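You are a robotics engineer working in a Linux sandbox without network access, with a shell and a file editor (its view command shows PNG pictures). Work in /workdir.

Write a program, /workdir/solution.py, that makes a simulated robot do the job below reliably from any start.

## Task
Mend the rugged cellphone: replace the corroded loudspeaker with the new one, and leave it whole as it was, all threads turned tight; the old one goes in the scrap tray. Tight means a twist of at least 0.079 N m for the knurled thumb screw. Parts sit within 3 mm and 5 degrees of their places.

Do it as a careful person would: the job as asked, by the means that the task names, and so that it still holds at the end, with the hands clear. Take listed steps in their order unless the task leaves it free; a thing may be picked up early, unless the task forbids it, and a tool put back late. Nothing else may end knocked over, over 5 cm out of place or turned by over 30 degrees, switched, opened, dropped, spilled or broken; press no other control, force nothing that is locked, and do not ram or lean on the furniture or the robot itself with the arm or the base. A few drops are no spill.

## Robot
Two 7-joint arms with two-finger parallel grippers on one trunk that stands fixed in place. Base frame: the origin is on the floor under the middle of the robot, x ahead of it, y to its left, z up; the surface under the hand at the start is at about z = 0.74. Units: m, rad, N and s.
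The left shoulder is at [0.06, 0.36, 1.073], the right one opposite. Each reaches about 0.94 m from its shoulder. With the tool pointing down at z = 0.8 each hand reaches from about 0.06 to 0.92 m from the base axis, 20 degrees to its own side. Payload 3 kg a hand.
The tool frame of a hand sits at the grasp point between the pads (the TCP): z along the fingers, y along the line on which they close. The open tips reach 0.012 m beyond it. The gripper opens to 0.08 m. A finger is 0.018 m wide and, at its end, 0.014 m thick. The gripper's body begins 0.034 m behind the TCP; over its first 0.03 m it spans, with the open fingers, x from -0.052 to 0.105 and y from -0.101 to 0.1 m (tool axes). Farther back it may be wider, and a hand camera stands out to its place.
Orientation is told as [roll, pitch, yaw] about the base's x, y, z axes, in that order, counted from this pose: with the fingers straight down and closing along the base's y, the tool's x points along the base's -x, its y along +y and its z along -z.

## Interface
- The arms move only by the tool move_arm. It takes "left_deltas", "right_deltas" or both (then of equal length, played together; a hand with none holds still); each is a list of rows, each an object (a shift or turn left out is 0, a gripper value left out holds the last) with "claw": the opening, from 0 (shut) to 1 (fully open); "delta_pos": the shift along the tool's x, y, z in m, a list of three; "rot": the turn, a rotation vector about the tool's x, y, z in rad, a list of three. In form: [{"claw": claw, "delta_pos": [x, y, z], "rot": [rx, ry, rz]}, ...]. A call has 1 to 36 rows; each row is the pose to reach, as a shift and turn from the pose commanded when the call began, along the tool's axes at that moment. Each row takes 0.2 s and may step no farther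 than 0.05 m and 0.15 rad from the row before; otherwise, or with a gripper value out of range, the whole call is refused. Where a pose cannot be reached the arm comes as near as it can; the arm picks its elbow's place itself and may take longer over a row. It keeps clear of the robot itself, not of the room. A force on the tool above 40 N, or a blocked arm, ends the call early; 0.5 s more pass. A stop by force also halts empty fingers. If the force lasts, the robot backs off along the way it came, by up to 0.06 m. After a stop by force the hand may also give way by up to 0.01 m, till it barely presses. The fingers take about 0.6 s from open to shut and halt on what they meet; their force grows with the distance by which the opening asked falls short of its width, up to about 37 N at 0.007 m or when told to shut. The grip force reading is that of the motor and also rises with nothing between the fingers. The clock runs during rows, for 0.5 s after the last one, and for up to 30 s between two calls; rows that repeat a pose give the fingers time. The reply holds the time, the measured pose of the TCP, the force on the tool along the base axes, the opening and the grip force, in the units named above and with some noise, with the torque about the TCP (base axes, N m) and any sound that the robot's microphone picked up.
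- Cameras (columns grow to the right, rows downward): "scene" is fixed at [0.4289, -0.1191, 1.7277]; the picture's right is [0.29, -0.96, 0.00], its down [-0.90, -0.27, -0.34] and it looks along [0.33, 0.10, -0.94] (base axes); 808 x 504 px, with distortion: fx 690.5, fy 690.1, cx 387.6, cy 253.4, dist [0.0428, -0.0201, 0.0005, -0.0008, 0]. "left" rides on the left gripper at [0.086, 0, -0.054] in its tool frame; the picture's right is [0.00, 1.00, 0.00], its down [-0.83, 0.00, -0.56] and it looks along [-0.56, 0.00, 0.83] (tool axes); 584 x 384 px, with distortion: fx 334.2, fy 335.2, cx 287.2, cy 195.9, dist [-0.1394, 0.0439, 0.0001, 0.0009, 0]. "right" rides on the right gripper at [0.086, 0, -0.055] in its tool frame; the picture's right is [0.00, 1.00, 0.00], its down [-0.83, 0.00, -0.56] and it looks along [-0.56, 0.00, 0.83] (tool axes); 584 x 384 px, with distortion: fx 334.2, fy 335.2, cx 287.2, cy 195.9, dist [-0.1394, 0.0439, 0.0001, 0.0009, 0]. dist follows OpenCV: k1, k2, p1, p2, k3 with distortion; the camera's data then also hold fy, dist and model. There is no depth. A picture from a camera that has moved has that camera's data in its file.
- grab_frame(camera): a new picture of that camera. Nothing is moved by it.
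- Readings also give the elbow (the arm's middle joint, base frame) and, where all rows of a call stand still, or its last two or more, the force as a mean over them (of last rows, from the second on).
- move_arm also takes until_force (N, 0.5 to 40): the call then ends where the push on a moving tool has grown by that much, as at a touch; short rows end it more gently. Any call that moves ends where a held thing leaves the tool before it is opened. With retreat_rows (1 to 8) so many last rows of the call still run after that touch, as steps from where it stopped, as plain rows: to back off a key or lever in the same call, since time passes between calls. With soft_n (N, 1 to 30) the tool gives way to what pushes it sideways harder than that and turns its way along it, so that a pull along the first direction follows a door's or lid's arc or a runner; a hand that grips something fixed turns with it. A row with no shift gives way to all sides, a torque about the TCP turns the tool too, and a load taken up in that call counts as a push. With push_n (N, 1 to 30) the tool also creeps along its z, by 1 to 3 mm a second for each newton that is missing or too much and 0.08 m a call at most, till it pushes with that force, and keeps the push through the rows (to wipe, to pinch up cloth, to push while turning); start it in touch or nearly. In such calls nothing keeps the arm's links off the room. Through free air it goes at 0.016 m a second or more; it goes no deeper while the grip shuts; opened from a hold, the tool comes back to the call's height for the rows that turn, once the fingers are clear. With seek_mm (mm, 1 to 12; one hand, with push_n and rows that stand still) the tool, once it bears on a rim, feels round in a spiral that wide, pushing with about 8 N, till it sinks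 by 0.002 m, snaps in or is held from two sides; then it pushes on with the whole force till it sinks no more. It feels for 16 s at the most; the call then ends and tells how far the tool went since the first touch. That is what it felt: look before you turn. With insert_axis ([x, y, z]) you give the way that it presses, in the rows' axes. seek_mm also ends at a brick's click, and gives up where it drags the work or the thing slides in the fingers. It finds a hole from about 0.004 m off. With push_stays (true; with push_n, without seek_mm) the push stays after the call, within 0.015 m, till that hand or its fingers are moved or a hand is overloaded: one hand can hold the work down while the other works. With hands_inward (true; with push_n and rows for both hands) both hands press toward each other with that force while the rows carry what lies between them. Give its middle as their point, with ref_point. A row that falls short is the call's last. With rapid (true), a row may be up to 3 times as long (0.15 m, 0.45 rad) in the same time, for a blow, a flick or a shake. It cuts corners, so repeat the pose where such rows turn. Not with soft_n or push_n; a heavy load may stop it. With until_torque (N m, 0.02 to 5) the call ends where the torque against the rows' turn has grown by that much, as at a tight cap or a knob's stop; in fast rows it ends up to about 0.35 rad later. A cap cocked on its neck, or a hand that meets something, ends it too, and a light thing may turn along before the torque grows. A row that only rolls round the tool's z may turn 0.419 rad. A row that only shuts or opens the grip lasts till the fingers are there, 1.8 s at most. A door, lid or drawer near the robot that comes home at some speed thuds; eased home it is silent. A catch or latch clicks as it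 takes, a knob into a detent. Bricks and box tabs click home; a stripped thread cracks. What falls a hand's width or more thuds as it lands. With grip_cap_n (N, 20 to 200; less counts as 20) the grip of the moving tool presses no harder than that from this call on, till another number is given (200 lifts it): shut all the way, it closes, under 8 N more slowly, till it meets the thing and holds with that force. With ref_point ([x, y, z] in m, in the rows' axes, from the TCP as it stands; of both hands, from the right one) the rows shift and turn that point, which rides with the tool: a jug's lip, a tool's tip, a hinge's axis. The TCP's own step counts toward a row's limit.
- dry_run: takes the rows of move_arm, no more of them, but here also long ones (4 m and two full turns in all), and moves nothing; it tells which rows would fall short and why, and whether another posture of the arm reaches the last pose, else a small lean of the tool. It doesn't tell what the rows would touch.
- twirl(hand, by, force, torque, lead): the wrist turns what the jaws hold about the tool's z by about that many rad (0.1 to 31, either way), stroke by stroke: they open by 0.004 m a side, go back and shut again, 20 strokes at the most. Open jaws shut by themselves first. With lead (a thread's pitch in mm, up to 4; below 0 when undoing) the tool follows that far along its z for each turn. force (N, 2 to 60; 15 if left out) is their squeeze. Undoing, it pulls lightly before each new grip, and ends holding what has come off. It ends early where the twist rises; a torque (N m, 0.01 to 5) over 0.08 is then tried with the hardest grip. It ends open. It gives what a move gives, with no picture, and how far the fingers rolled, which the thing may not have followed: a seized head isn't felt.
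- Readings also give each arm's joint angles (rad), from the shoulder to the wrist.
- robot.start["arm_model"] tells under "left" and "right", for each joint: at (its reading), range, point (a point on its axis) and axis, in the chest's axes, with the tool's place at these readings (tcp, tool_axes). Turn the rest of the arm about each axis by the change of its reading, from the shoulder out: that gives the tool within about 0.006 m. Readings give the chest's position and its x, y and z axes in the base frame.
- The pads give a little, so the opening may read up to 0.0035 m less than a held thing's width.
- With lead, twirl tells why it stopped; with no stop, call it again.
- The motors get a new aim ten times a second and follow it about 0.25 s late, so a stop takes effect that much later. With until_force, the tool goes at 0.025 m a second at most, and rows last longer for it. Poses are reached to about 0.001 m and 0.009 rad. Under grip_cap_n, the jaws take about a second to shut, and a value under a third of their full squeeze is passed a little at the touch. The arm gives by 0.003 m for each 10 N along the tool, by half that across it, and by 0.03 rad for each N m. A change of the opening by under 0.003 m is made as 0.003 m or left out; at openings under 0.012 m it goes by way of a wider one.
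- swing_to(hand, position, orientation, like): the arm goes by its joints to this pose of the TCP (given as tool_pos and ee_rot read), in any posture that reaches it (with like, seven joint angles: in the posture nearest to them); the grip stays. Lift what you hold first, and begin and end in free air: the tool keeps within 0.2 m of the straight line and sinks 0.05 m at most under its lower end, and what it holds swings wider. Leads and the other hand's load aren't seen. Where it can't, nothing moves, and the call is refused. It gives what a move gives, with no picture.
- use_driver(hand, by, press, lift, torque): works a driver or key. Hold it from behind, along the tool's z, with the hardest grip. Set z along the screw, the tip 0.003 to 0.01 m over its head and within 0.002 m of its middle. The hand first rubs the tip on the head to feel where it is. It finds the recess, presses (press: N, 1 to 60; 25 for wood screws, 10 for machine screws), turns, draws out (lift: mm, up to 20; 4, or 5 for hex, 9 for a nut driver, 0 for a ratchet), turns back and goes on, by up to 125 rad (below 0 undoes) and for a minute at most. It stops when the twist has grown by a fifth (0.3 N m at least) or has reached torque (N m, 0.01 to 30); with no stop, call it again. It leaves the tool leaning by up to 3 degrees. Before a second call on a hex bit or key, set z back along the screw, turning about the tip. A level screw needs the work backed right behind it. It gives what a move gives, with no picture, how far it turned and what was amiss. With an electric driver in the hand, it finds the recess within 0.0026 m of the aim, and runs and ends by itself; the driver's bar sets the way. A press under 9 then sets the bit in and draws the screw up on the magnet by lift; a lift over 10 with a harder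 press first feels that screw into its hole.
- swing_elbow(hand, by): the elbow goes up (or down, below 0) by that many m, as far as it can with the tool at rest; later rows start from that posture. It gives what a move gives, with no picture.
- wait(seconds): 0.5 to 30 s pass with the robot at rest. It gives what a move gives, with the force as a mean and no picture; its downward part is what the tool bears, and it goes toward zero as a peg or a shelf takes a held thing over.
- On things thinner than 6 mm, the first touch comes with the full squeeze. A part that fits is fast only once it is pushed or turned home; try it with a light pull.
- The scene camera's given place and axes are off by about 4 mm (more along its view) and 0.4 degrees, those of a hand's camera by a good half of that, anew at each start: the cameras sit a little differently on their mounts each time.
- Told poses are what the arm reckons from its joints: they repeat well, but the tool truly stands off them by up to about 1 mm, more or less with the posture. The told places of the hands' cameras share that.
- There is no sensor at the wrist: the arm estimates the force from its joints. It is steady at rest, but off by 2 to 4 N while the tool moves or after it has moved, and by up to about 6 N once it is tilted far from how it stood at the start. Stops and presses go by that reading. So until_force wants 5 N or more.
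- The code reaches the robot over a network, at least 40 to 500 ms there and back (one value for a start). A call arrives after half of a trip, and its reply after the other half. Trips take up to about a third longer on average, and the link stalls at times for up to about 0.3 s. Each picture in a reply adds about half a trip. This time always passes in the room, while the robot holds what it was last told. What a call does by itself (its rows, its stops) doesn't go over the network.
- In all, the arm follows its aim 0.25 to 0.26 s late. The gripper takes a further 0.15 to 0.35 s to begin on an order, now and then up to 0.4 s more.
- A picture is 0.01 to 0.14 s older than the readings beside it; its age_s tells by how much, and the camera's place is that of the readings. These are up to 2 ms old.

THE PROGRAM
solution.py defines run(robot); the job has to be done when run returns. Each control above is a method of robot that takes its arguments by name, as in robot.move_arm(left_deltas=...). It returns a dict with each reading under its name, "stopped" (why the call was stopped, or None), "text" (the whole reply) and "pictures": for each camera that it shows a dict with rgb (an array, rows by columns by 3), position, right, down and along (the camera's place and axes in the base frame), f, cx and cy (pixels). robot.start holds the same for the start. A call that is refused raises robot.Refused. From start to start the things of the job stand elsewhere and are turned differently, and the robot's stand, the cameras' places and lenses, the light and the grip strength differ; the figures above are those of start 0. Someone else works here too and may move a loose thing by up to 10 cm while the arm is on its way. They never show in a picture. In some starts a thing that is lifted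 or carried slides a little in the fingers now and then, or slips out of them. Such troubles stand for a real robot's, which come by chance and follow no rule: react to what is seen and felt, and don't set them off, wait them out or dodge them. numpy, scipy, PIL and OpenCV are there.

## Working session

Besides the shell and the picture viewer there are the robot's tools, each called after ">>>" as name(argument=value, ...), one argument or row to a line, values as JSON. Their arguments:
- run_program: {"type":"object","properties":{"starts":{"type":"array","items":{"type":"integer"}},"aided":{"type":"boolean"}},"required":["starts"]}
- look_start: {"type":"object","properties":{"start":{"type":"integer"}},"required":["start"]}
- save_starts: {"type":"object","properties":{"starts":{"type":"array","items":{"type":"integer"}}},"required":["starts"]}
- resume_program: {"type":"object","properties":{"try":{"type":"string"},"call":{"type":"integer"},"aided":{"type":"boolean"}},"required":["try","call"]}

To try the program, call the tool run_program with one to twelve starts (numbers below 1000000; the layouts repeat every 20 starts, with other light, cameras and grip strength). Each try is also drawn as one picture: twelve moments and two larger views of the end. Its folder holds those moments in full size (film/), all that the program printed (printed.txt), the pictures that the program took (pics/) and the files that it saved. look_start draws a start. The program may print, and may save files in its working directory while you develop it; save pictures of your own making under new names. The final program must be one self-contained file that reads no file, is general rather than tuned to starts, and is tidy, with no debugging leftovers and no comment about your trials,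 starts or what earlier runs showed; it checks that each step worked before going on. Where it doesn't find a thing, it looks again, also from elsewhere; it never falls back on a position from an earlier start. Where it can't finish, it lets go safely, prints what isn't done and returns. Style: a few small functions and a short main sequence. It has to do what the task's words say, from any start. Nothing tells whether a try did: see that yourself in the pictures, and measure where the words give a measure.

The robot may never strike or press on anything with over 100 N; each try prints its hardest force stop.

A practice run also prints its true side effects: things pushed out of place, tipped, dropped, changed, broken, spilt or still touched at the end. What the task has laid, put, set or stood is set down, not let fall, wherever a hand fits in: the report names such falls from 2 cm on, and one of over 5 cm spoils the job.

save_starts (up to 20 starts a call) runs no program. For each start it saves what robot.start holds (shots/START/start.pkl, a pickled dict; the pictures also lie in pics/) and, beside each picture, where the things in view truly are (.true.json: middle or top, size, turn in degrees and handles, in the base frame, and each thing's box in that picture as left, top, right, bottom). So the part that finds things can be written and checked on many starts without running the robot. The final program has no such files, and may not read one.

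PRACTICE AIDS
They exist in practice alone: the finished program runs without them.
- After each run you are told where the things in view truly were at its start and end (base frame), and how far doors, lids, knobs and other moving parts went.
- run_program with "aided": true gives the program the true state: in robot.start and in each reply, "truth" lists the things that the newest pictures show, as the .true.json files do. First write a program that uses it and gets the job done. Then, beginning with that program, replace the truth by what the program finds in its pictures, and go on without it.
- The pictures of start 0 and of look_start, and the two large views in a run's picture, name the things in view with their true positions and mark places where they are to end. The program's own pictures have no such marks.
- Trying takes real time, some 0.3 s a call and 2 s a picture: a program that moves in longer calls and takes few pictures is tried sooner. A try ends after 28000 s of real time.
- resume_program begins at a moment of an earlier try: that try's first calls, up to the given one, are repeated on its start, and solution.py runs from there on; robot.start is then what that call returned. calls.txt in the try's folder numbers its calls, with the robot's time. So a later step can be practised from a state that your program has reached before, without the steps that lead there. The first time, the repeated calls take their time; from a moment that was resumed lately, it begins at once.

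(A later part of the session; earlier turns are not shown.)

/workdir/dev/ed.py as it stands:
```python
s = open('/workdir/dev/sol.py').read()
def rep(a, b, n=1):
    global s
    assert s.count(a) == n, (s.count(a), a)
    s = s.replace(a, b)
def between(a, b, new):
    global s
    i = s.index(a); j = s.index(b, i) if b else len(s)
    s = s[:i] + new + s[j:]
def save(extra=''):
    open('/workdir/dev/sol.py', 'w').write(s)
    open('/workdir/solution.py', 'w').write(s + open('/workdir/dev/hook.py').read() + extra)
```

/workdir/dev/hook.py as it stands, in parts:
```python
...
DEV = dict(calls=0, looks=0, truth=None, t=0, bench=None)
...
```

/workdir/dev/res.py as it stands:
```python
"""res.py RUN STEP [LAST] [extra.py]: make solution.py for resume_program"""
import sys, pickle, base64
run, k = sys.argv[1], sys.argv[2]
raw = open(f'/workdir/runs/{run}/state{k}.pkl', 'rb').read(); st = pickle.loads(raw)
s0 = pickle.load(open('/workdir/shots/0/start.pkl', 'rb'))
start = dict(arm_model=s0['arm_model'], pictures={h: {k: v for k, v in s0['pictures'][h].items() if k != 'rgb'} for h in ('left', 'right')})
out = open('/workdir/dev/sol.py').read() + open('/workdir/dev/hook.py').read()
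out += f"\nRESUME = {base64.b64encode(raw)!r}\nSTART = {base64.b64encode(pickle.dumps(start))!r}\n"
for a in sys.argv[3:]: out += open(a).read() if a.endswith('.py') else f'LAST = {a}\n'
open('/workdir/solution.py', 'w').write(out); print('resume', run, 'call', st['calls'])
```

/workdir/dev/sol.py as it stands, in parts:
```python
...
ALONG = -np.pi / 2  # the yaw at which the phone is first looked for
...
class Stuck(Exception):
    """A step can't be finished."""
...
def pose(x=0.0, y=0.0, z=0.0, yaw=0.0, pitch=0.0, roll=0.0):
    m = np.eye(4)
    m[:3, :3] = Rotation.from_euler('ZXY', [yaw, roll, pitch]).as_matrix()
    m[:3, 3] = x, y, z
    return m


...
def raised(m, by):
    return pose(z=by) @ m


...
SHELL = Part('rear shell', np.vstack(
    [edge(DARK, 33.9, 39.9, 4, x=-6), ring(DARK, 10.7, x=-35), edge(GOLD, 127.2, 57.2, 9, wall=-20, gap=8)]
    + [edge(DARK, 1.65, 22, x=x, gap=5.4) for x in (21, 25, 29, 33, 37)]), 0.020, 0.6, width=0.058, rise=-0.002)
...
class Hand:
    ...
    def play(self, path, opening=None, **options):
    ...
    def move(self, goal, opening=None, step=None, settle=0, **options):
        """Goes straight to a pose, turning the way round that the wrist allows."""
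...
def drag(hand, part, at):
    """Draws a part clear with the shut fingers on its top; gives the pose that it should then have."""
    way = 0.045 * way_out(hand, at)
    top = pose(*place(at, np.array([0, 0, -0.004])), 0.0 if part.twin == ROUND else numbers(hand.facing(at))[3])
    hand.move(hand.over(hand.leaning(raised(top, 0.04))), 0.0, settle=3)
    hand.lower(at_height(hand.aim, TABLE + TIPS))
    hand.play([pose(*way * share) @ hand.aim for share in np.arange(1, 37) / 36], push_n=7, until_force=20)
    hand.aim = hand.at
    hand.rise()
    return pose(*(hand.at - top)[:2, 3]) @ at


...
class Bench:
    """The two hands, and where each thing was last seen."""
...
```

```bash
cd /workdir/dev; python3 - <<'E'
from ed import *
rep('''    hand.play([pose(*way * share) @ hand.aim for share in np.arange(1, 37) / 36], push_n=7, until_force=20)
    hand.aim = hand.at
''', '''    hand.move(raised(hand.aim, -0.002))
    hand.move(pose(*way) @ hand.aim, step=0.002, until_force=12)
''')
save()
E
for r in 052_start137 043_start102 049_start129 049_start130 049_start128; do echo $r; grep -E "=== step|DROPPED|left the tool| drag " ../runs/$r/log.txt | grep -B2 " drag " | sed 's/  */ /g' | cut -c1-190; done
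cat > mk8.sh <<'E'
# mk8.sh RUN STEP NAME x y pitch: resume with the part to be looked for there
cat > x8.py <<F
LOST=('$3',$4,$5)
_find = Bench.find
def find(self, part, lost=None):
    if part.name == LOST[0] and DEV.setdefault('first', 0) == 0: DEV['first'] = 1; self.seen[part.name] = pose($4 / 1000, $5 / 1000, 0.75, ALONG, $6)
    return _find(self, part, lost)
Bench.find = find
_take = Bench.take
Bench.take = lambda self, part, seat=None: _take(self, part, seat if seat and seat.mark is SHELL and DEV['step'] > 10 else None)
_tighten = tighten
def tighten(hand, at): raise Stuck('the test is over')
F
python3 res.py $1 $2 $2 x8.py
E
sh mk8.sh 052_start137 4 battery 560 110 0
```

```text
052_start137
 153 611.7 === step 4 take off the battery
 166 637.5 move_ l 18 [565.3 69.9 801.2 42.7 0.1 -0.1] J [ 66 38 -36 38 47] F [ 1.6 -1.0 -0.5] Tz -0.01 w 0.0 g 22.5 STOP ['stopped in row 8 (left hand): the held thing left the tool; the co
 203 723.0 drag [552.7 68.2 759.0 50.8 -13.8 -21.1] [510.9 50.7 759.0 50.8 -13.8 -21.1] true None
043_start102
 48 71.7 === step 1 take out the upper thumb screw
 76 289.2 move_ l 18 [636.7 234.7 811.4 -0.2 -0.1 0.2] J [ 26 31 -14 13 3] F [ 0.9 -0.1 1.4] Tz 0.08 w 0.0 g 26.3 STOP ['stopped in row 18 (left hand): the held thing left the tool; the comm
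 149 438.2 drag [671.4 250.9 746.8 147.4 57.3 -0.0] [666.0 295.3 746.8 147.4 57.3 -0.0] true [673, 262, 748, -91.0, 90]
 180 515.9 drag [ 665.8 260.0 749.8 -138.7 57.3 0.0] [ 638.5 295.9 749.8 -138.7 57.3 0.0] true [656, 269, 749, 130.0, 180]
049_start129
 178 632.0 === step 4 take off the battery
 191 654.9 DROPPED battery hand [529.1 127.2 802.1 -39.9 0.1 0.2] true [553, 114, 756, -44.0, 23]
 226 739.5 drag [551.9 115.0 758.8 -40.8 -17.4 15.0] [511.7 132.6 758.8 -40.8 -17.4 15.0] true [520, 124, 744, -47.0, 0]
049_start130
 47 73.4 === step 1 take out the upper thumb screw
 74 292.0 DROPPED upper thumb screw hand [593.8 218.7 812.0 32.1 0.1 0.1] true [607, 215, 748, -74.0, 90]
 113 389.7 drag [615.6 217.5 747.6 17.1 90.0 0.0] [632.1 256.3 747.6 17.1 90.0 0.0] true [623, 228, 749, -44.0, 180]
--
 306 976.2 === step 5 take off the inner frame
 319 1000.4 DROPPED inner frame hand [540.9 170.0 795.1 -41.5 -0.4 -0.1] true [555, 157, 760, -43.0, 18]
 354 1077.1 drag [555.9 156.3 758.7 -40.7 -16.4 7.1] [514.1 173.9 758.7 -40.7 -16.4 7.1] true [522, 170, 753, -40.0, 12]
 377 1124.0 drag [522.3 169.8 751.1 -40.1 -12.0 0.2] [539.3 210.6 751.1 -40.1 -12.0 0.2] true [526, 186, 753, -42.0, 11]
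049_start128
 193 698.0 === step 4 take off the battery
 207 725.6 DROPPED battery hand [532.5 -6.3 801.7 41.7 -0.1 0.2] true [536, 11, 756, 72.0, 23]
 244 817.8 drag [536.2 8.8 759.5 75.2 -21.5 7.1] [494.8 -8.1 759.5 75.2 -21.5 7.1] true [508, -1, 744, 92.0, 0]
--
 303 950.3 === step 6 scrap the old loudspeaker
 317 973.5 DROPPED corroded loudspeaker hand [576.2 -65.5 800.2 -48.2 -0.1 0.0] true [582, -45, 743, -57.0, 0]
 361 1059.9 drag [582.7 -44.6 747.0 -57.4 0.0 -0.0] [547.7 -71.5 747.0 -57.4 0.0 -0.0] true [562, -60, 743, -58.0, 0]
 386 1096.0 === step 7 fit the new loudspeaker
 400 1120.7 DROPPED new loudspeaker hand [610.5 24.8 800.1 -90.5 -0.4 0.2] true [618, -42, 750, -155.0, 24]
 468 1261.5 drag [569.0 4.9 753.6 -1.0 73.5 -2.0] [568.6 1.5 753.6 -1.0 73.5 -2.0] true [618, -42, 750, -155.0, 24]
resume 052_start137 call 153
```

```bash
cd /workdir/dev; sed -i 's/^def tighten(hand, at): raise.*/def _over(*a): raise Stuck("the test is over")\nBench.set_down = _over/' mk8.sh; sh mk8.sh 052_start137 4 battery 560 70 0
```

```text
resume 052_start137 call 153
```

>>> resume_program(
  try="052_start137",
  call=167,
  aided=true,
)

```text
start 137: the program ran to its end; ended at 1146 s after 203 calls; force stops 0; side effects: none; picture: runs/059_start137/film.png
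truly, at the start (base frame, m): new loudspeaker middle [0.633, -0.158, 0.755], turned -89.0 degrees; yellow rear shell middle [0.608, 0.11, 0.771], turned -90.0 degrees; knurled thumb screw middle [0.608, 0.165, 0.782], turned -90.0 degrees; knurled thumb screw middle [0.608, 0.055, 0.782], turned -90.0 degrees; scrap tray top [0.538, -0.13, 0.744], turned -90.0 degrees; spare part rest middle [0.633, -0.158, 0.746], turned -89.0 degrees; scrap tray middle [0.538, -0.13, 0.751], turned -90.0 degrees; screw stand middle [0.688, 0.31, 0.746], turned -90.0 degrees; rugged cellphone middle [0.608, 0.11, 0.766], turned -90.0 degrees; leaflet middle [0.881, 0.172, 0.873], turned -100.0 degrees
truly, at the end (base frame, m): new loudspeaker middle [0.633, -0.158, 0.755], turned -89.0 degrees; grey inner frame middle [0.609, 0.109, 0.771], turned -90.0 degrees; blue battery middle [0.487, 0.055, 0.744], turned 53.0 degrees; yellow rear shell middle [0.459, 0.12, 0.75], turned 1.0 degrees; knurled thumb screw middle [0.687, 0.335, 0.753], turned -81.0 degrees; knurled thumb screw middle [0.688, 0.287, 0.753], turned -97.0 degrees; scrap tray top [0.538, -0.13, 0.744], turned -90.0 degrees; screw stand middle [0.688, 0.311, 0.746], turned -90.0 degrees; scrap tray middle [0.538, -0.13, 0.751], turned -90.0 degrees; spare part rest middle [0.633, -0.158, 0.746], turned -89.0 degrees; module board middle [0.603, -0.675, 0.746], turned -90.0 degrees; rugged cellphone middle [0.608, 0.11, 0.766], turned -90.0 degrees
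Stopped, as the battery cannot be gripped. Not done: take off the battery
calls 356 looks 58 t 1145.7
```

```bash
cd /workdir/dev; sh mk8.sh 049_start128 6 'corroded loudspeaker' 580 -50 0
```

```text
resume 049_start128 call 303
```

>>> resume_program(
  try="049_start128",
  call=318,
  aided=true,
)

```text
start 128: the program ran to its end; ended at 1056 s after 44 calls; force stops 1, the hardest at 40 N; side effects: none; picture: runs/060_start128/film.png
truly, at the start (base frame, m): new loudspeaker middle [0.635, -0.104, 0.755], turned -95.0 degrees; yellow rear shell middle [0.608, 0.06, 0.771], turned -90.0 degrees; knurled thumb screw middle [0.608, 0.115, 0.782], turned -90.0 degrees; knurled thumb screw middle [0.608, 0.005, 0.782], turned -90.0 degrees; scrap tray top [0.538, -0.18, 0.744], turned -90.0 degrees; scrap tray middle [0.538, -0.18, 0.751], turned -90.0 degrees; spare part rest middle [0.635, -0.104, 0.746], turned -95.0 degrees; rugged cellphone middle [0.608, 0.06, 0.766], turned -90.0 degrees; screw stand middle [0.688, 0.26, 0.746], turned -90.0 degrees; leaflet middle [0.904, 0.094, 0.873], turned -93.0 degrees
truly, at the end (base frame, m): new loudspeaker middle [0.635, -0.104, 0.755], turned -95.0 degrees; grey inner frame middle [0.5, 0.156, 0.743], turned -42.0 degrees; blue battery middle [0.504, -0.032, 0.744], turned 41.0 degrees; yellow rear shell middle [0.483, 0.061, 0.75], turned 0.0 degrees; knurled thumb screw middle [0.687, 0.285, 0.753], turned -123.0 degrees; knurled thumb screw middle [0.688, 0.236, 0.753], turned -97.0 degrees; corroded loudspeaker middle [0.54, -0.007, 0.743], turned 28.0 degrees; scrap tray top [0.538, -0.18, 0.744], turned -90.0 degrees; scrap tray middle [0.538, -0.18, 0.751],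 turned -90.0 degrees; screw stand middle [0.688, 0.26, 0.746], turned -90.0 degrees; spare part rest middle [0.635, -0.104, 0.746], turned -95.0 degrees; clamp rest middle [0.603, 0.72, 0.746], turned -90.0 degrees; module board middle [0.603, -0.725, 0.746], turned -90.0 degrees; rugged cellphone middle [0.608, 0.06, 0.766], turned -90.0 degrees
Stopped, as the test is over. Not done: scrap the old loudspeaker
calls 347 looks 12 t 1055.7
```

```bash
cd /workdir/dev; sh mk8.sh 049_start130 5 'inner frame' 545 165 0
```

```text
resume 049_start130 call 306
```

>>> resume_program(
  try="049_start130",
  call=320,
  aided=true,
)

```text
start 130: the program ran to its end; ended at 1308 s after 119 calls; force stops 0; side effects: none; picture: runs/061_start130/film.png
truly, at the start (base frame, m): new loudspeaker middle [0.752, -0.025, 0.755], turned -57.0 degrees; yellow rear shell middle [0.608, 0.11, 0.771], turned -90.0 degrees; knurled thumb screw middle [0.608, 0.165, 0.782], turned -90.0 degrees; knurled thumb screw middle [0.608, 0.055, 0.782], turned -90.0 degrees; scrap tray top [0.538, -0.13, 0.744], turned -90.0 degrees; scrap tray middle [0.538, -0.13, 0.751], turned -90.0 degrees; screw stand middle [0.688, 0.31, 0.746], turned -90.0 degrees; rugged cellphone middle [0.608, 0.11, 0.766], turned -90.0 degrees; spare part rest middle [0.752, -0.025, 0.746], turned -57.0 degrees
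truly, at the end (base frame, m): new loudspeaker middle [0.752, -0.025, 0.755], turned -57.0 degrees; grey inner frame middle [0.535, 0.162, 0.756], turned -40.0 degrees; blue battery middle [0.508, 0.019, 0.744], turned 43.0 degrees; yellow rear shell middle [0.473, 0.107, 0.75], turned 1.0 degrees; knurled thumb screw middle [0.688, 0.333, 0.753], turned -101.0 degrees; knurled thumb screw middle [0.687, 0.285, 0.753], turned -99.0 degrees; corroded loudspeaker middle [0.608, 0.083, 0.765], turned -90.0 degrees; scrap tray top [0.538, -0.13, 0.744], turned -90.0 degrees; screw stand middle [0.688, 0.309, 0.746], turned -90.0 degrees; scrap tray middle [0.538, -0.13, 0.751], turned -90.0 degrees; module board middle [0.603, -0.675, 0.746], turned -90.0 degrees; rugged cellphone middle [0.608, 0.11, 0.766], turned -90.0 degrees
Stopped, as the inner frame is nowhere to be seen. Not done: take off the inner frame
calls 425 looks 38 t 1308.4
```

```bash
cd /workdir/dev; sh mk8.sh 056_start152 12 'lower thumb screw' 652 -40 3.14
```

```text
resume 056_start152 call 437
```

>>> resume_program(
  try="056_start152",
  call=663,
  aided=true,
)

```text
start 152: the program ran to its end; ended at 2366 s after 182 calls; force stops 0; side effects: none; picture: runs/062_start152/film.png
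truly, at the start (base frame, m): new loudspeaker middle [0.694, -0.214, 0.755], turned -61.0 degrees; yellow rear shell middle [0.658, 0.06, 0.771], turned -90.0 degrees; knurled thumb screw middle [0.658, 0.115, 0.782], turned -90.0 degrees; knurled thumb screw middle [0.658, 0.005, 0.782], turned -90.0 degrees; scrap tray top [0.588, -0.18, 0.744], turned -90.0 degrees; rugged cellphone middle [0.658, 0.06, 0.766], turned -90.0 degrees; screw stand middle [0.738, 0.26, 0.746], turned -90.0 degrees; scrap tray middle [0.588, -0.18, 0.751], turned -90.0 degrees; spare part rest middle [0.694, -0.214, 0.746], turned -61.0 degrees
truly, at the end (base frame, m): yellow rear shell middle [0.658, 0.06, 0.771], turned -90.0 degrees; knurled thumb screw middle [0.658, 0.115, 0.782], turned -156.0 degrees; knurled thumb screw middle [0.577, 0.282, 0.749], turned -30.0 degrees; corroded loudspeaker middle [0.588, -0.18, 0.747], turned 0.0 degrees; scrap tray top [0.588, -0.18, 0.744], turned -90.0 degrees; scrap tray middle [0.588, -0.18, 0.751], turned -90.0 degrees; spare part rest middle [0.694, -0.214, 0.746], turned -61.0 degrees; screw stand middle [0.737, 0.26, 0.746], turned -91.0 degrees
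Stopped, as the test is over. Not done: turn the lower thumb screw tight
calls 619 looks 44 t 2365.5
```

```bash
cd /workdir/dev; for r in 059 060 061 062; do echo $r; grep -hE -B2 " drag " ../runs/${r}_*/log.txt | grep -v "': 20}" | sed "s/array//g; s/  */ /g; s/ J \[[^]]*\]//" | cut -c1-170; python3 sm.py $r | cut -c1-200; done
```

```text
059
 190 731.2 move_ l 23 {'until_force': 12} [513.0 50.7 777.2 50.9 0.2 0.0] F [ 0.0 -1.5 -0.2] Tz 0.0 w 0.0 g 22.1 
 191 733.0 drag [552.7 68.5 759.1 50.9 -13.7 -21.1] [511.4 51.1 759.1 50.9 -13.7 -21.1] true [551, 67, 755, 56.0, 21]
--
 224 814.9 move_ l 23 {'until_force': 12} [509.4 49.1 775.4 51.9 0.1 -0.1] F [ 1.0 -0.2 -0.3] Tz 0.17 w 0.0 g 21.3 
 225 816.8 drag [549.6 66.7 757.7 51.9 -13.7 -16.6] [507.7 49.5 757.7 51.9 -13.7 -16.6] true [544, 65, 754, 55.0, 18]
--
 258 896.3 move_ l 23 {'until_force': 12} [503.0 47.1 772.4 50.4 -0.3 0.0] F [ 0.8 0.4 -0.7] Tz 0.11 w 0.0 g 32.6 
 259 898.4 drag [543.2 63.8 757.4 50.3 -12.0 -14.6] [501.7 47.2 757.4 50.3 -12.0 -14.6] true [541, 64, 751, 53.0, 14]
--
 289 977.9 move_ l 23 {'until_force': 12} [499.4 46.0 770.0 50.5 0.2 0.1] F [ 1.1 0.3 -1.5] Tz 0.09 w 0.0 g 32.6 
 290 980.1 drag [539.9 63.3 754.6 50.7 -9.1 -11.0] [498.6 45.8 754.6 50.7 -9.1 -11.0] true [531, 61, 750, 52.0, 11]
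--
 322 1061.0 move_ l 23 {'until_force': 12} [488.9 43.8 766.6 50.2 0.2 0.2] F [0.6 0.5 0.0] Tz 0.3 w 0.0 g 32.6 
 323 1063.2 drag [530.0 60.5 753.7 50.2 -7.4 -9.2] [488.0 43.7 753.7 50.2 -7.4 -9.2] true [528, 61, 744, 53.0, 0]
--
 353 1139.5 move_ l 23 {'until_force': 12} [485.2 53.7 760.4 52.9 -0.3 -0.1] F [ 5.0 -0.1 4.5] Tz 0.14 w 0.0 g 29.7 
 354 1142.2 drag [527.9 60.1 748.1 52.8 -0.0 -0.0] [483.7 54.4 748.1 52.8 -0.0 -0.0] true [487, 55, 744, 53.0, 0]
059_start137 g33 |4 any(z756,t25) NOGRIP@175 NOGRIP@184 drag@191 low@195:battery=0.51 any(z755,t21) NOGRIP@209 NOGRIP@218 drag@225 low@229:battery=0.52 any(z754,t18) NOGRIP@243 NOGRIP@252 drag@259 any
     Stopped, as the battery cannot be gripped. Not done: take off the battery
060
 336 1035.3 move_ l 23 {'until_force': 12} [547.4 -71.5 759.0 -57.3 0.0 0.5] F [2.0 1.7 5.3] Tz 0.07 w 0.0 g 29.9 
 337 1038.0 drag [582.3 -44.3 747.8 -57.4 0.0 -0.0] [546.3 -71.7 747.8 -57.4 0.0 -0.0] true [562, -61, 743, -57.0, 0]
060_start128 g39 |6 NOGRIP@315 NOGRIP@329 drag@337
     Stopped, as the test is over. Not done: scrap the old loudspeaker
061
 340 1076.7 move_ l 23 {'until_force': 12} [515.5 172.5 773.3 -40.6 0.1 -0.1] F [-1.1 1.4 0.1] Tz 0.14 w 0.0 g 28.5 
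 341 1078.7 drag [556.1 156.0 758.1 -40.6 -17.3 7.3] [514.1 173.0 758.1 -40.6 -17.3 7.3] true [548, 160, 758, -42.0, 17]
--
 371 1144.7 move_ l 23 {'until_force': 12} [505.3 164.7 771.1 -40.7 -0.1 -0.3] F [-1.3 0.9 -1.2] Tz 0.06 w 0.0 g 27.5 
 372 1146.8 drag [549.0 159.3 756.8 -40.6 -16.3 4.5] [504.2 164.4 756.8 -40.6 -16.3 4.5] true [540, 162, 756, -41.0, 15]
--
 402 1212.8 move_ l 23 {'until_force': 12} [497.0 166.7 769.3 -38.7 0.0 -0.2] F [-0.9 0.5 0.1] Tz 0.19 w 0.0 g 31.2 
 403 1214.9 drag [540.6 161.3 755.1 -39.0 -11.6 9.1] [495.9 166.6 755.1 -39.0 -11.6 9.1] true [535, 162, 756, -40.0, 14]
061_start130 g31 |5 any(z760,t18) NOGRIP@326 NOGRIP@334 drag@341 any(z758,t17) NOGRIP@357 NOGRIP@365 drag@372 any(z756,t15) NOGRIP@388 NOGRIP@396 drag@403 any(z756,t14) any(z756,t14) any(z756,t14)
     Stopped, as the inner frame is nowhere to be seen. Not done: take off the inner frame
062
 471 1912.8 move_ l 23 {'until_force': 12} [610.0 -57.5 768.3 0.0 0.1 0.0] F [ 2.2 0.5 -1.6] Tz -0.06 w 0.0 g 26.5 
 472 1915.1 drag [652.4 -40.4 739.9 -0.0 180.0 0.0] [610.2 -57.3 739.9 -0.0 180.0 0.0] true [637, -46, 748, -67.0, 90]
--
 498 1991.3 move_ l 23 {'until_force': 12} [599.7 -62.0 766.1 0.2 -0.2 0.1] F [ 2.0 -0.6 -3.3] Tz -0.18 w 0.0 g 26.7 
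 499 1993.8 drag [645.2 -42.9 747.2 24.7 90.0 0.0] [603.6 -59.1 747.2 24.7 90.0 0.0] true [622, -53, 746, -81.0, 58]
--
 528 2083.6 move_ l 23 {'until_force': 12} [572.0 -59.6 766.9 0.0 0.0 0.0] F [ 1.0 -1.1 -2.9] Tz 0.09 w 0.0 g 26.6 
 529 2086.2 drag [616.5 -53.8 741.3 -0.0 180.0 0.0] [572.0 -59.6 741.3 -0.0 180.0 0.0] true [602, -54, 749, -97.0, 180]
062_start152 g35 |12 any(z749,t180) NOGRIP@455 any(z749,t180) NOGRIP@465 drag@472 any(z748,t90) NOGRIP@482 any(z748,t90) NOGRIP@492 drag@499 any(z746,t58) NOGRIP@509 any(z746,t58) NOGRIP@522 drag@529 
     Stopped, as the test is over. Not done: turn the lower thumb screw tight
```

```bash
cd /workdir/dev; python3 - <<'E'
from ed import *
rep('''    hand.move(raised(hand.aim, -0.002))
    hand.move(pose(*way) @ hand.aim, step=0.002, until_force=12)
''', '''    hand.play([pose(*way * share) @ hand.aim for share in np.arange(1, 37) / 36], push_n=7, until_force=20)
    hand.aim = hand.at
''')
save()
E
diff sol_v7.py sol.py; tail -2 ../solution.py
```

```text
158a159,163
> def shank(tone, end):
>     """The outline of a lying screw's shank, from its tip to so far past its middle (mm)."""
>     return flank(edge(tone, 10, 2.7, 0.8, gap=1.2, keep=lambda u, v: u < end), -0.8, -13)
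> 
> 
182d186
< SHANK = flank(edge(PALE, 10, 2.7, 0.8, gap=1.2, keep=lambda u, v: u < 3), -0.8, -13)
184,185c188,190
<              [(knurl(3.5), 1.0), (ring(GREY, 15.7, z=-0.3, wall=-7), 1.0), (np.vstack([knurl(4), SHANK]), np.pi / 2),
<               (ring(STEEL, 16, z=-7.5), np.pi)])
---
>              [(np.vstack([knurl(3.5), shank(PALE, 0)]), 1.0),
>               (np.vstack([ring(GREY, 15.7, z=-0.3, wall=-7), shank(GREY, 0)]), 1.0),
>               (np.vstack([knurl(4), shank(PALE, 3)]), np.pi / 2), (ring(STEEL, 16, z=-7.5), np.pi)])
559a565,568
> def on_head(part, at):
>     return part.twin == ROUND and tilt(at) > np.pi - STEEP
> 
> 
561a571,572
>     if on_head(part, at):
>         return pose(*at[:3, 3], pitch=np.pi)
602c613
<     hand.play([pose(*way * share) @ hand.aim for share in np.arange(1, 37) / 36], push_n=7, until_force=12)
---
>     hand.play([pose(*way * share) @ hand.aim for share in np.arange(1, 37) / 36], push_n=7, until_force=20)
657c668,669
<     """The held screw's pose in the hand, by its tip as seen against the bare table beside the phone."""
---
>     """The held screw's pose in the hand, by its tip as seen against the bare table beside the phone,
>     and whether the tip is plain to see there."""
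660c672
<     return np.linalg.inv(look.hand) @ at if match > TIP.least else grip
---
>     return np.linalg.inv(look.hand) @ at if match > TIP.least else grip, match > 0.85
817,818c829,831
<             turn = pose(yaw=np.pi / 2 * (misses % 2 and part.width < SMALL and tilt(at) < STEEP))
<             held = part._replace(width=min(part.width, 0.02)) if turn[1, 0] else part
---
>             crosswise = misses % 2 and part.width < SMALL and (tilt(at) < STEEP or on_head(part, at))
>             turn = pose(yaw=np.pi / 2 * crosswise)
>             held = part._replace(width=min(part.width, 0.02)) if crosswise else part
837c850,851
<         """Carries the gripped part from its pose into a seat, and lets go once it is felt to be in."""
---
>         """Carries the gripped part from its pose into a seat, and lets go once it is felt to be in.
>         A screw that has come up askew from the table is laid back."""
847c861,866
<                 seated, grip = insert(hand, point(hand, grip, self.phone), goal, seat.slack)
---
>                 grip, straight = point(hand, grip, self.phone)
>                 if not straight and tilt(at) > STEEP:
>                     self.seen[part.name] = at
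>                     hand.move(hand.over(at @ np.linalg.inv(grip)))
>                     break
>                 seated, grip = insert(hand, grip, goal, seat.slack)
    return _play(self, path, opening, **options)
Hand.play = play
```

>>> run_program(
  starts=[156,157,158,159,160,161,162,163,164,165,166,167],
)

```text
start 156: the program ran to its end; ended at 901 s after 290 calls; force stops 1, the hardest at 40 N; side effects: none; picture: runs/063_start156/film.png
truly, at the start (base frame, m): new loudspeaker middle [0.732, -0.062, 0.755], turned -85.0 degrees; yellow rear shell middle [0.658, 0.06, 0.771], turned -90.0 degrees; knurled thumb screw middle [0.658, 0.115, 0.782], turned -90.0 degrees; knurled thumb screw middle [0.658, 0.005, 0.782], turned -90.0 degrees; scrap tray top [0.588, -0.18, 0.744], turned -90.0 degrees; scrap tray middle [0.588, -0.18, 0.751], turned -90.0 degrees; screw stand middle [0.738, 0.26, 0.746], turned -90.0 degrees; rugged cellphone middle [0.658, 0.06, 0.766], turned -90.0 degrees; spare part rest middle [0.732, -0.062, 0.746], turned -85.0 degrees
truly, at the end (base frame, m): new loudspeaker middle [0.651, 0.032, 0.766], turned -90.0 degrees; grey inner frame middle [0.669, 0.049, 0.79], turned -71.0 degrees; blue battery middle [0.558, -0.032, 0.744], turned 42.0 degrees; yellow rear shell middle [0.535, 0.06, 0.75], turned 0.0 degrees; knurled thumb screw middle [0.737, 0.285, 0.753], turned -82.0 degrees; knurled thumb screw middle [0.738, 0.237, 0.753], turned -96.0 degrees; corroded loudspeaker middle [0.59, -0.181, 0.747], turned 0.0 degrees; scrap tray top [0.588, -0.18, 0.744], turned -90.0 degrees; scrap tray middle [0.588, -0.18, 0.751], turned -90.0 degrees; screw stand middle [0.737, 0.261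, 0.746], turned -90.0 degrees
Stopped, as the inner frame is nowhere to be seen. Not done: put back the inner frame; put back the battery; put back the rear shell; turn the upper thumb screw tight; turn the lower thumb screw tight
calls 290 looks 87 t 901.0

start 157: the program ran to its end; ended at 1584 s after 513 calls; force stops 0; side effects: none; picture: runs/063_start157/film.png
truly, at the start (base frame, m): new loudspeaker middle [0.633, -0.158, 0.755], turned -89.0 degrees; yellow rear shell middle [0.608, 0.11, 0.771], turned -90.0 degrees; knurled thumb screw middle [0.608, 0.165, 0.782], turned -90.0 degrees; knurled thumb screw middle [0.608, 0.055, 0.782], turned -90.0 degrees; scrap tray top [0.538, -0.13, 0.744], turned -90.0 degrees; rugged cellphone middle [0.608, 0.11, 0.766], turned -90.0 degrees; screw stand middle [0.688, 0.31, 0.746], turned -90.0 degrees; scrap tray middle [0.538, -0.13, 0.751], turned -90.0 degrees; spare part rest middle [0.633, -0.158, 0.746], turned -89.0 degrees; leaflet middle [0.881, 0.172, 0.873], turned -100.0 degrees
truly, at the end (base frame, m): yellow rear shell middle [0.608, 0.11, 0.771], turned -90.0 degrees; knurled thumb screw middle [0.608, 0.165, 0.782], turned -158.0 degrees; knurled thumb screw middle [0.608, 0.055, 0.782], turned -155.0 degrees; corroded loudspeaker middle [0.538, -0.13, 0.747], turned 0.0 degrees; scrap tray top [0.538, -0.13, 0.744], turned -90.0 degrees; screw stand middle [0.688, 0.31, 0.746], turned -90.0 degrees; scrap tray middle [0.538, -0.13, 0.751], turned -90.0 degrees; spare part rest middle [0.633, -0.158, 0.746], turned -89.0 degrees; module board middle [0.603, -0.675, 0.746], turned -90.0 degrees; rugged cellphone middle [0.608, 0.11, 0.766], turned -90.0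 degrees
calls 513 looks 115 t 1584.0

start 158: the program ran to its end; ended at 1884 s after 560 calls; force stops 0; side effects: none; picture: runs/063_start158/film.png
truly, at the start (base frame, m): new loudspeaker middle [0.784, 0.036, 0.755], turned -95.0 degrees; yellow rear shell middle [0.708, 0.16, 0.771], turned -90.0 degrees; knurled thumb screw middle [0.708, 0.215, 0.782], turned -90.0 degrees; knurled thumb screw middle [0.708, 0.105, 0.782], turned -90.0 degrees; scrap tray top [0.67, 0.012, 0.744], turned 80.0 degrees; scrap tray middle [0.67, 0.012, 0.751], turned 80.0 degrees; rugged cellphone middle [0.708, 0.16, 0.766], turned -90.0 degrees; screw stand middle [0.788, 0.36, 0.746], turned -90.0 degrees; spare part rest middle [0.784, 0.036, 0.746], turned -95.0 degrees
truly, at the end (base frame, m): yellow rear shell middle [0.708, 0.16, 0.771], turned -90.0 degrees; knurled thumb screw middle [0.708, 0.215, 0.782], turned -167.0 degrees; knurled thumb screw middle [0.708, 0.105, 0.782], turned -173.0 degrees; corroded loudspeaker middle [0.671, 0.012, 0.747], turned -10.0 degrees; scrap tray top [0.67, 0.012, 0.744], turned 80.0 degrees; rugged cellphone middle [0.708, 0.16, 0.766], turned -90.0 degrees; module board middle [0.703, -0.625, 0.746], turned -90.0 degrees; screw stand middle [0.788, 0.361, 0.746], turned -89.0 degrees; black thumb nut middle [0.603, 0.736, 0.753], turned -90.0 degrees
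calls 560 looks 131 t 1883.6

start 159: the program ran to its end; ended at 1586 s after 505 calls; force stops 0; side effects: none; picture: runs/063_start159/film.png
truly, at the start (base frame, m): new loudspeaker middle [0.683, -0.061, 0.755], turned -84.0 degrees; yellow rear shell middle [0.608, 0.06, 0.771], turned -90.0 degrees; knurled thumb screw middle [0.608, 0.115, 0.782], turned -90.0 degrees; knurled thumb screw middle [0.608, 0.005, 0.782], turned -90.0 degrees; scrap tray top [0.567, -0.123, 0.744], turned 167.0 degrees; scrap tray middle [0.567, -0.123, 0.751], turned 167.0 degrees; spare part rest middle [0.683, -0.061, 0.746], turned -84.0 degrees; rugged cellphone middle [0.608, 0.06, 0.766], turned -90.0 degrees; leaflet middle [0.931, 0.01, 0.873], turned -95.0 degrees; screw stand middle [0.688, 0.26, 0.746], turned -90.0 degrees
truly, at the end (base frame, m): yellow rear shell middle [0.608, 0.06, 0.771], turned -90.0 degrees; knurled thumb screw middle [0.608, 0.115, 0.782], turned -159.0 degrees; knurled thumb screw middle [0.608, 0.005, 0.782], turned -159.0 degrees; corroded loudspeaker middle [0.567, -0.123, 0.747], turned -103.0 degrees; scrap tray top [0.567, -0.123, 0.744], turned 167.0 degrees; screw stand middle [0.688, 0.26, 0.746], turned -90.0 degrees; scrap tray middle [0.567, -0.123, 0.751], turned 167.0 degrees; module board middle [0.603, -0.725, 0.746], turned -90.0 degrees; rugged cellphone middle [0.608, 0.06, 0.766], turned -90.0 degrees
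calls 505 looks 116 t 1585.6

start 160: the program ran to its end; ended at 1530 s after 509 calls; force stops 0; side effects: none; picture: runs/063_start160/film.png
truly, at the start (base frame, m): new loudspeaker middle [0.803, -0.219, 0.755], turned -98.0 degrees; yellow rear shell middle [0.708, 0.01, 0.771], turned -90.0 degrees; knurled thumb screw middle [0.708, 0.065, 0.782], turned -90.0 degrees; knurled thumb screw middle [0.708, -0.045, 0.782], turned -90.0 degrees; scrap tray top [0.638, -0.23, 0.744], turned -90.0 degrees; screw stand middle [0.788, 0.21, 0.746], turned -90.0 degrees; rugged cellphone middle [0.708, 0.01, 0.766], turned -90.0 degrees; scrap tray middle [0.638, -0.23, 0.751], turned -90.0 degrees; leaflet middle [0.951, 0.093, 0.873], turned -94.0 degrees; spare part rest middle [0.803, -0.219, 0.746], turned -98.0 degrees
truly, at the end (base frame, m): yellow rear shell middle [0.708, 0.01, 0.771], turned -90.0 degrees; knurled thumb screw middle [0.708, 0.065, 0.782], turned -172.0 degrees; knurled thumb screw middle [0.708, -0.045, 0.782], turned -172.0 degrees; corroded loudspeaker middle [0.638, -0.23, 0.747], turned 180.0 degrees; scrap tray top [0.638, -0.23, 0.744], turned -90.0 degrees; black thumb nut middle [0.603, 0.586, 0.753], turned -90.0 degrees; scrap tray middle [0.638, -0.23, 0.751], turned -90.0 degrees
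calls 509 looks 115 t 1530.3

start 161: the program ran to its end; ended at 1648 s after 511 calls; force stops 0; side effects: none; picture: runs/063_start161/film.png
truly, at the start (base frame, m): new loudspeaker middle [0.687, -0.163, 0.755], turned -75.0 degrees; yellow rear shell middle [0.658, 0.11, 0.771], turned -90.0 degrees; knurled thumb screw middle [0.658, 0.165, 0.782], turned -90.0 degrees; knurled thumb screw middle [0.658, 0.055, 0.782], turned -90.0 degrees; scrap tray top [0.619, -0.053, 0.744], turned -173.0 degrees; spare part rest middle [0.687, -0.163, 0.746], turned -75.0 degrees; screw stand middle [0.738, 0.31, 0.746], turned -90.0 degrees; rugged cellphone middle [0.658, 0.11, 0.766], turned -90.0 degrees; scrap tray middle [0.619, -0.053, 0.751], turned -173.0 degrees
truly, at the end (base frame, m): yellow rear shell middle [0.658, 0.11, 0.771], turned -91.0 degrees; knurled thumb screw middle [0.658, 0.165, 0.782], turned 3.0 degrees; knurled thumb screw middle [0.658, 0.055, 0.782], turned -177.0 degrees; corroded loudspeaker middle [0.62, -0.054, 0.747], turned -84.0 degrees; scrap tray top [0.619, -0.053, 0.744], turned -173.0 degrees; black thumb nut middle [0.553, 0.686, 0.753], turned -90.0 degrees; screw stand middle [0.738, 0.31, 0.746], turned -90.0 degrees; spare part rest middle [0.687, -0.163, 0.746], turned -75.0 degrees; module board middle [0.653, -0.675, 0.746], turned -90.0 degrees; rugged cellphone middle [0.658, 0.11, 0.766], turned -90.0 degrees
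calls 511 looks 116 t 1647.6

start 162: the program ran to its end; ended at 1642 s after 580 calls; force stops 0; side effects: none; picture: runs/063_start162/film.png
truly, at the start (base frame, m): new loudspeaker middle [0.62, -0.175, 0.755], turned -82.0 degrees; yellow rear shell middle [0.558, 0.01, 0.771], turned -90.0 degrees; knurled thumb screw middle [0.558, 0.065, 0.782], turned -90.0 degrees; knurled thumb screw middle [0.558, -0.045, 0.782], turned -90.0 degrees; scrap tray top [0.488, -0.23, 0.744], turned -90.0 degrees; leaflet middle [0.818, 0.089, 0.873], turned -79.0 degrees; scrap tray middle [0.488, -0.23, 0.751], turned -90.0 degrees; screw stand middle [0.638, 0.21, 0.746], turned -90.0 degrees; spare part rest middle [0.62, -0.175, 0.746], turned -82.0 degrees; rugged cellphone middle [0.558, 0.01, 0.766], turned -90.0 degrees
truly, at the end (base frame, m): yellow rear shell middle [0.558, 0.01, 0.771], turned -90.0 degrees; knurled thumb screw middle [0.558, 0.065, 0.782], turned -172.0 degrees; knurled thumb screw middle [0.558, -0.045, 0.782], turned -173.0 degrees; corroded loudspeaker middle [0.489, -0.23, 0.747], turned 0.0 degrees; scrap tray top [0.488, -0.23, 0.744], turned -90.0 degrees; scrap tray middle [0.488, -0.23, 0.751], turned -90.0 degrees; screw stand middle [0.638, 0.209, 0.746], turned -90.0 degrees; spare part rest middle [0.62, -0.175, 0.746], turned -82.0 degrees
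calls 580 looks 126 t 1641.7

start 163: the program ran to its end; ended at 1639 s after 566 calls; force stops 0; side effects: none; picture: runs/063_start163/film.png
truly, at the start (base frame, m): new loudspeaker middle [0.648, -0.125, 0.755], turned -96.0 degrees; yellow rear shell middle [0.608, 0.16, 0.771], turned -90.0 degrees; knurled thumb screw middle [0.608, 0.215, 0.782], turned -90.0 degrees; knurled thumb screw middle [0.608, 0.105, 0.782], turned -90.0 degrees; scrap tray top [0.549, -0.005, 0.744], turned 158.0 degrees; spare part rest middle [0.648, -0.125, 0.746], turned -96.0 degrees; scrap tray middle [0.549, -0.005, 0.751], turned 158.0 degrees; leaflet middle [0.894, 0.053, 0.873], turned -78.0 degrees; rugged cellphone middle [0.608, 0.16, 0.766], turned -90.0 degrees; screw stand middle [0.688, 0.36, 0.746], turned -90.0 degrees
truly, at the end (base frame, m): yellow rear shell middle [0.608, 0.16, 0.771], turned -90.0 degrees; knurled thumb screw middle [0.608, 0.215, 0.782], turned 167.0 degrees; knurled thumb screw middle [0.608, 0.105, 0.782], turned -178.0 degrees; corroded loudspeaker middle [0.549, -0.005, 0.747], turned -112.0 degrees; scrap tray top [0.549, -0.005, 0.744], turned 158.0 degrees; screw stand middle [0.688, 0.36, 0.746], turned -90.0 degrees; rugged cellphone middle [0.608, 0.16, 0.766], turned -90.0 degrees; module board middle [0.603, -0.625, 0.746], turned -90.0 degrees; spare part rest middle [0.648, -0.125, 0.746], turned -96.0 degrees
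calls 566 looks 116 t 1639.2

start 164: the program ran to its end; ended at 1558 s after 512 calls; force stops 0; side effects: none; picture: runs/063_start164/film.png
truly, at the start (base frame, m): new loudspeaker middle [0.694, -0.059, 0.755], turned -105.0 degrees; yellow rear shell middle [0.608, 0.11, 0.771], turned -90.0 degrees; knurled thumb screw middle [0.608, 0.165, 0.782], turned -90.0 degrees; knurled thumb screw middle [0.608, 0.055, 0.782], turned -90.0 degrees; scrap tray top [0.538, -0.13, 0.744], turned -90.0 degrees; scrap tray middle [0.538, -0.13, 0.751], turned -90.0 degrees; spare part rest middle [0.694, -0.059, 0.746], turned -105.0 degrees; rugged cellphone middle [0.608, 0.11, 0.766], turned -90.0 degrees; screw stand middle [0.688, 0.31, 0.746], turned -90.0 degrees
truly, at the end (base frame, m): yellow rear shell middle [0.608, 0.11, 0.771], turned -90.0 degrees; knurled thumb screw middle [0.608, 0.165, 0.782], turned 169.0 degrees; knurled thumb screw middle [0.608, 0.055, 0.782], turned 170.0 degrees; corroded loudspeaker middle [0.538, -0.13, 0.747], turned 0.0 degrees; scrap tray top [0.538, -0.13, 0.744], turned -90.0 degrees; screw stand middle [0.688, 0.309, 0.746], turned -90.0 degrees; scrap tray middle [0.538, -0.13, 0.751], turned -90.0 degrees; module board middle [0.603, -0.675, 0.746], turned -90.0 degrees; rugged cellphone middle [0.608, 0.11, 0.766], turned -90.0 degrees
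calls 512 looks 116 t 1558.4

start 165: the program ran to its end; ended at 1568 s after 517 calls; force stops 0; side effects: none; picture: runs/063_start165/film.png
truly, at the start (base frame, m): new loudspeaker middle [0.628, -0.073, 0.755], turned -86.0 degrees; yellow rear shell middle [0.658, 0.06, 0.771], turned -90.0 degrees; knurled thumb screw middle [0.658, 0.115, 0.782], turned -90.0 degrees; knurled thumb screw middle [0.658, 0.005, 0.782], turned -90.0 degrees; scrap tray top [0.588, -0.18, 0.744], turned -90.0 degrees; scrap tray middle [0.588, -0.18, 0.751], turned -90.0 degrees; screw stand middle [0.738, 0.26, 0.746], turned -90.0 degrees; spare part rest middle [0.628, -0.073, 0.746], turned -86.0 degrees; rugged cellphone middle [0.658, 0.06, 0.766], turned -90.0 degrees
truly, at the end (base frame, m): yellow rear shell middle [0.658, 0.06, 0.771], turned -91.0 degrees; knurled thumb screw middle [0.658, 0.115, 0.782], turned -155.0 degrees; knurled thumb screw middle [0.658, 0.005, 0.782], turned -164.0 degrees; corroded loudspeaker middle [0.588, -0.18, 0.747], turned 0.0 degrees; scrap tray top [0.588, -0.18, 0.744], turned -90.0 degrees; scrap tray middle [0.588, -0.18, 0.751], turned -90.0 degrees; screw stand middle [0.737, 0.259, 0.746], turned -91.0 degrees
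calls 517 looks 116 t 1567.9

start 166: the program ran to its end; ended at 1659 s after 528 calls; force stops 0; side effects: none; picture: runs/063_start166/film.png
truly, at the start (base frame, m): new loudspeaker middle [0.666, -0.048, 0.755], turned -55.0 degrees; yellow rear shell middle [0.608, 0.11, 0.771], turned -90.0 degrees; knurled thumb screw middle [0.608, 0.165, 0.782], turned -90.0 degrees; knurled thumb screw middle [0.608, 0.055, 0.782], turned -90.0 degrees; scrap tray top [0.538, -0.037, 0.744], turned 11.0 degrees; scrap tray middle [0.538, -0.037, 0.751], turned 11.0 degrees; spare part rest middle [0.666, -0.048, 0.746], turned -55.0 degrees; rugged cellphone middle [0.608, 0.11, 0.766], turned -90.0 degrees; screw stand middle [0.688, 0.31, 0.746], turned -90.0 degrees
truly, at the end (base frame, m): yellow rear shell middle [0.608, 0.11, 0.771], turned -90.0 degrees; knurled thumb screw middle [0.608, 0.165, 0.782], turned -157.0 degrees; knurled thumb screw middle [0.608, 0.055, 0.782], turned -174.0 degrees; corroded loudspeaker middle [0.539, -0.037, 0.747], turned -79.0 degrees; scrap tray top [0.538, -0.037, 0.744], turned 11.0 degrees; screw stand middle [0.688, 0.31, 0.746], turned -90.0 degrees; module board middle [0.603, -0.675, 0.746], turned -90.0 degrees; rugged cellphone middle [0.608, 0.11, 0.766], turned -90.0 degrees
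calls 528 looks 121 t 1659.3

start 167: the program ran to its end; ended at 1589 s after 515 calls; force stops 0; side effects: none; picture: runs/063_start167/film.png
truly, at the start (base frame, m): new loudspeaker middle [0.518, -0.182, 0.755], turned -75.0 degrees; yellow rear shell middle [0.558, 0.11, 0.771], turned -90.0 degrees; knurled thumb screw middle [0.558, 0.165, 0.782], turned -90.0 degrees; knurled thumb screw middle [0.558, 0.055, 0.782], turned -90.0 degrees; scrap tray top [0.513, -0.048, 0.744], turned -167.0 degrees; screw stand middle [0.638, 0.31, 0.746], turned -90.0 degrees; rugged cellphone middle [0.558, 0.11, 0.766], turned -90.0 degrees; spare part rest middle [0.518, -0.182, 0.746], turned -75.0 degrees; leaflet middle [0.852, 0.096, 0.873], turned -106.0 degrees; scrap tray middle [0.513, -0.048, 0.751], turned -167.0 degrees
truly, at the end (base frame, m): yellow rear shell middle [0.558, 0.11, 0.771], turned -90.0 degrees; knurled thumb screw middle [0.558, 0.165, 0.782], turned -152.0 degrees; knurled thumb screw middle [0.558, 0.055, 0.782], turned -170.0 degrees; corroded loudspeaker middle [0.513, -0.049, 0.747], turned -76.0 degrees; scrap tray top [0.513, -0.048, 0.744], turned -167.0 degrees; screw stand middle [0.638, 0.309, 0.746], turned -90.0 degrees; spare part rest middle [0.518, -0.182, 0.746], turned -75.0 degrees; black thumb nut middle [0.453, 0.686, 0.753], turned -90.0 degrees; module board middle [0.553, -0.675, 0.746], turned -90.0 degrees; rugged cellphone middle [0.558, 0.11, 0.766], turned -90.0 degrees; scrap tray middle [0.513, -0.048, 0.751], turned -167.0 degrees; red clamp bar middle [0.513, 0.77, 0.757], turned -90.0 degrees
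calls 515 looks 116 t 1588.4
```

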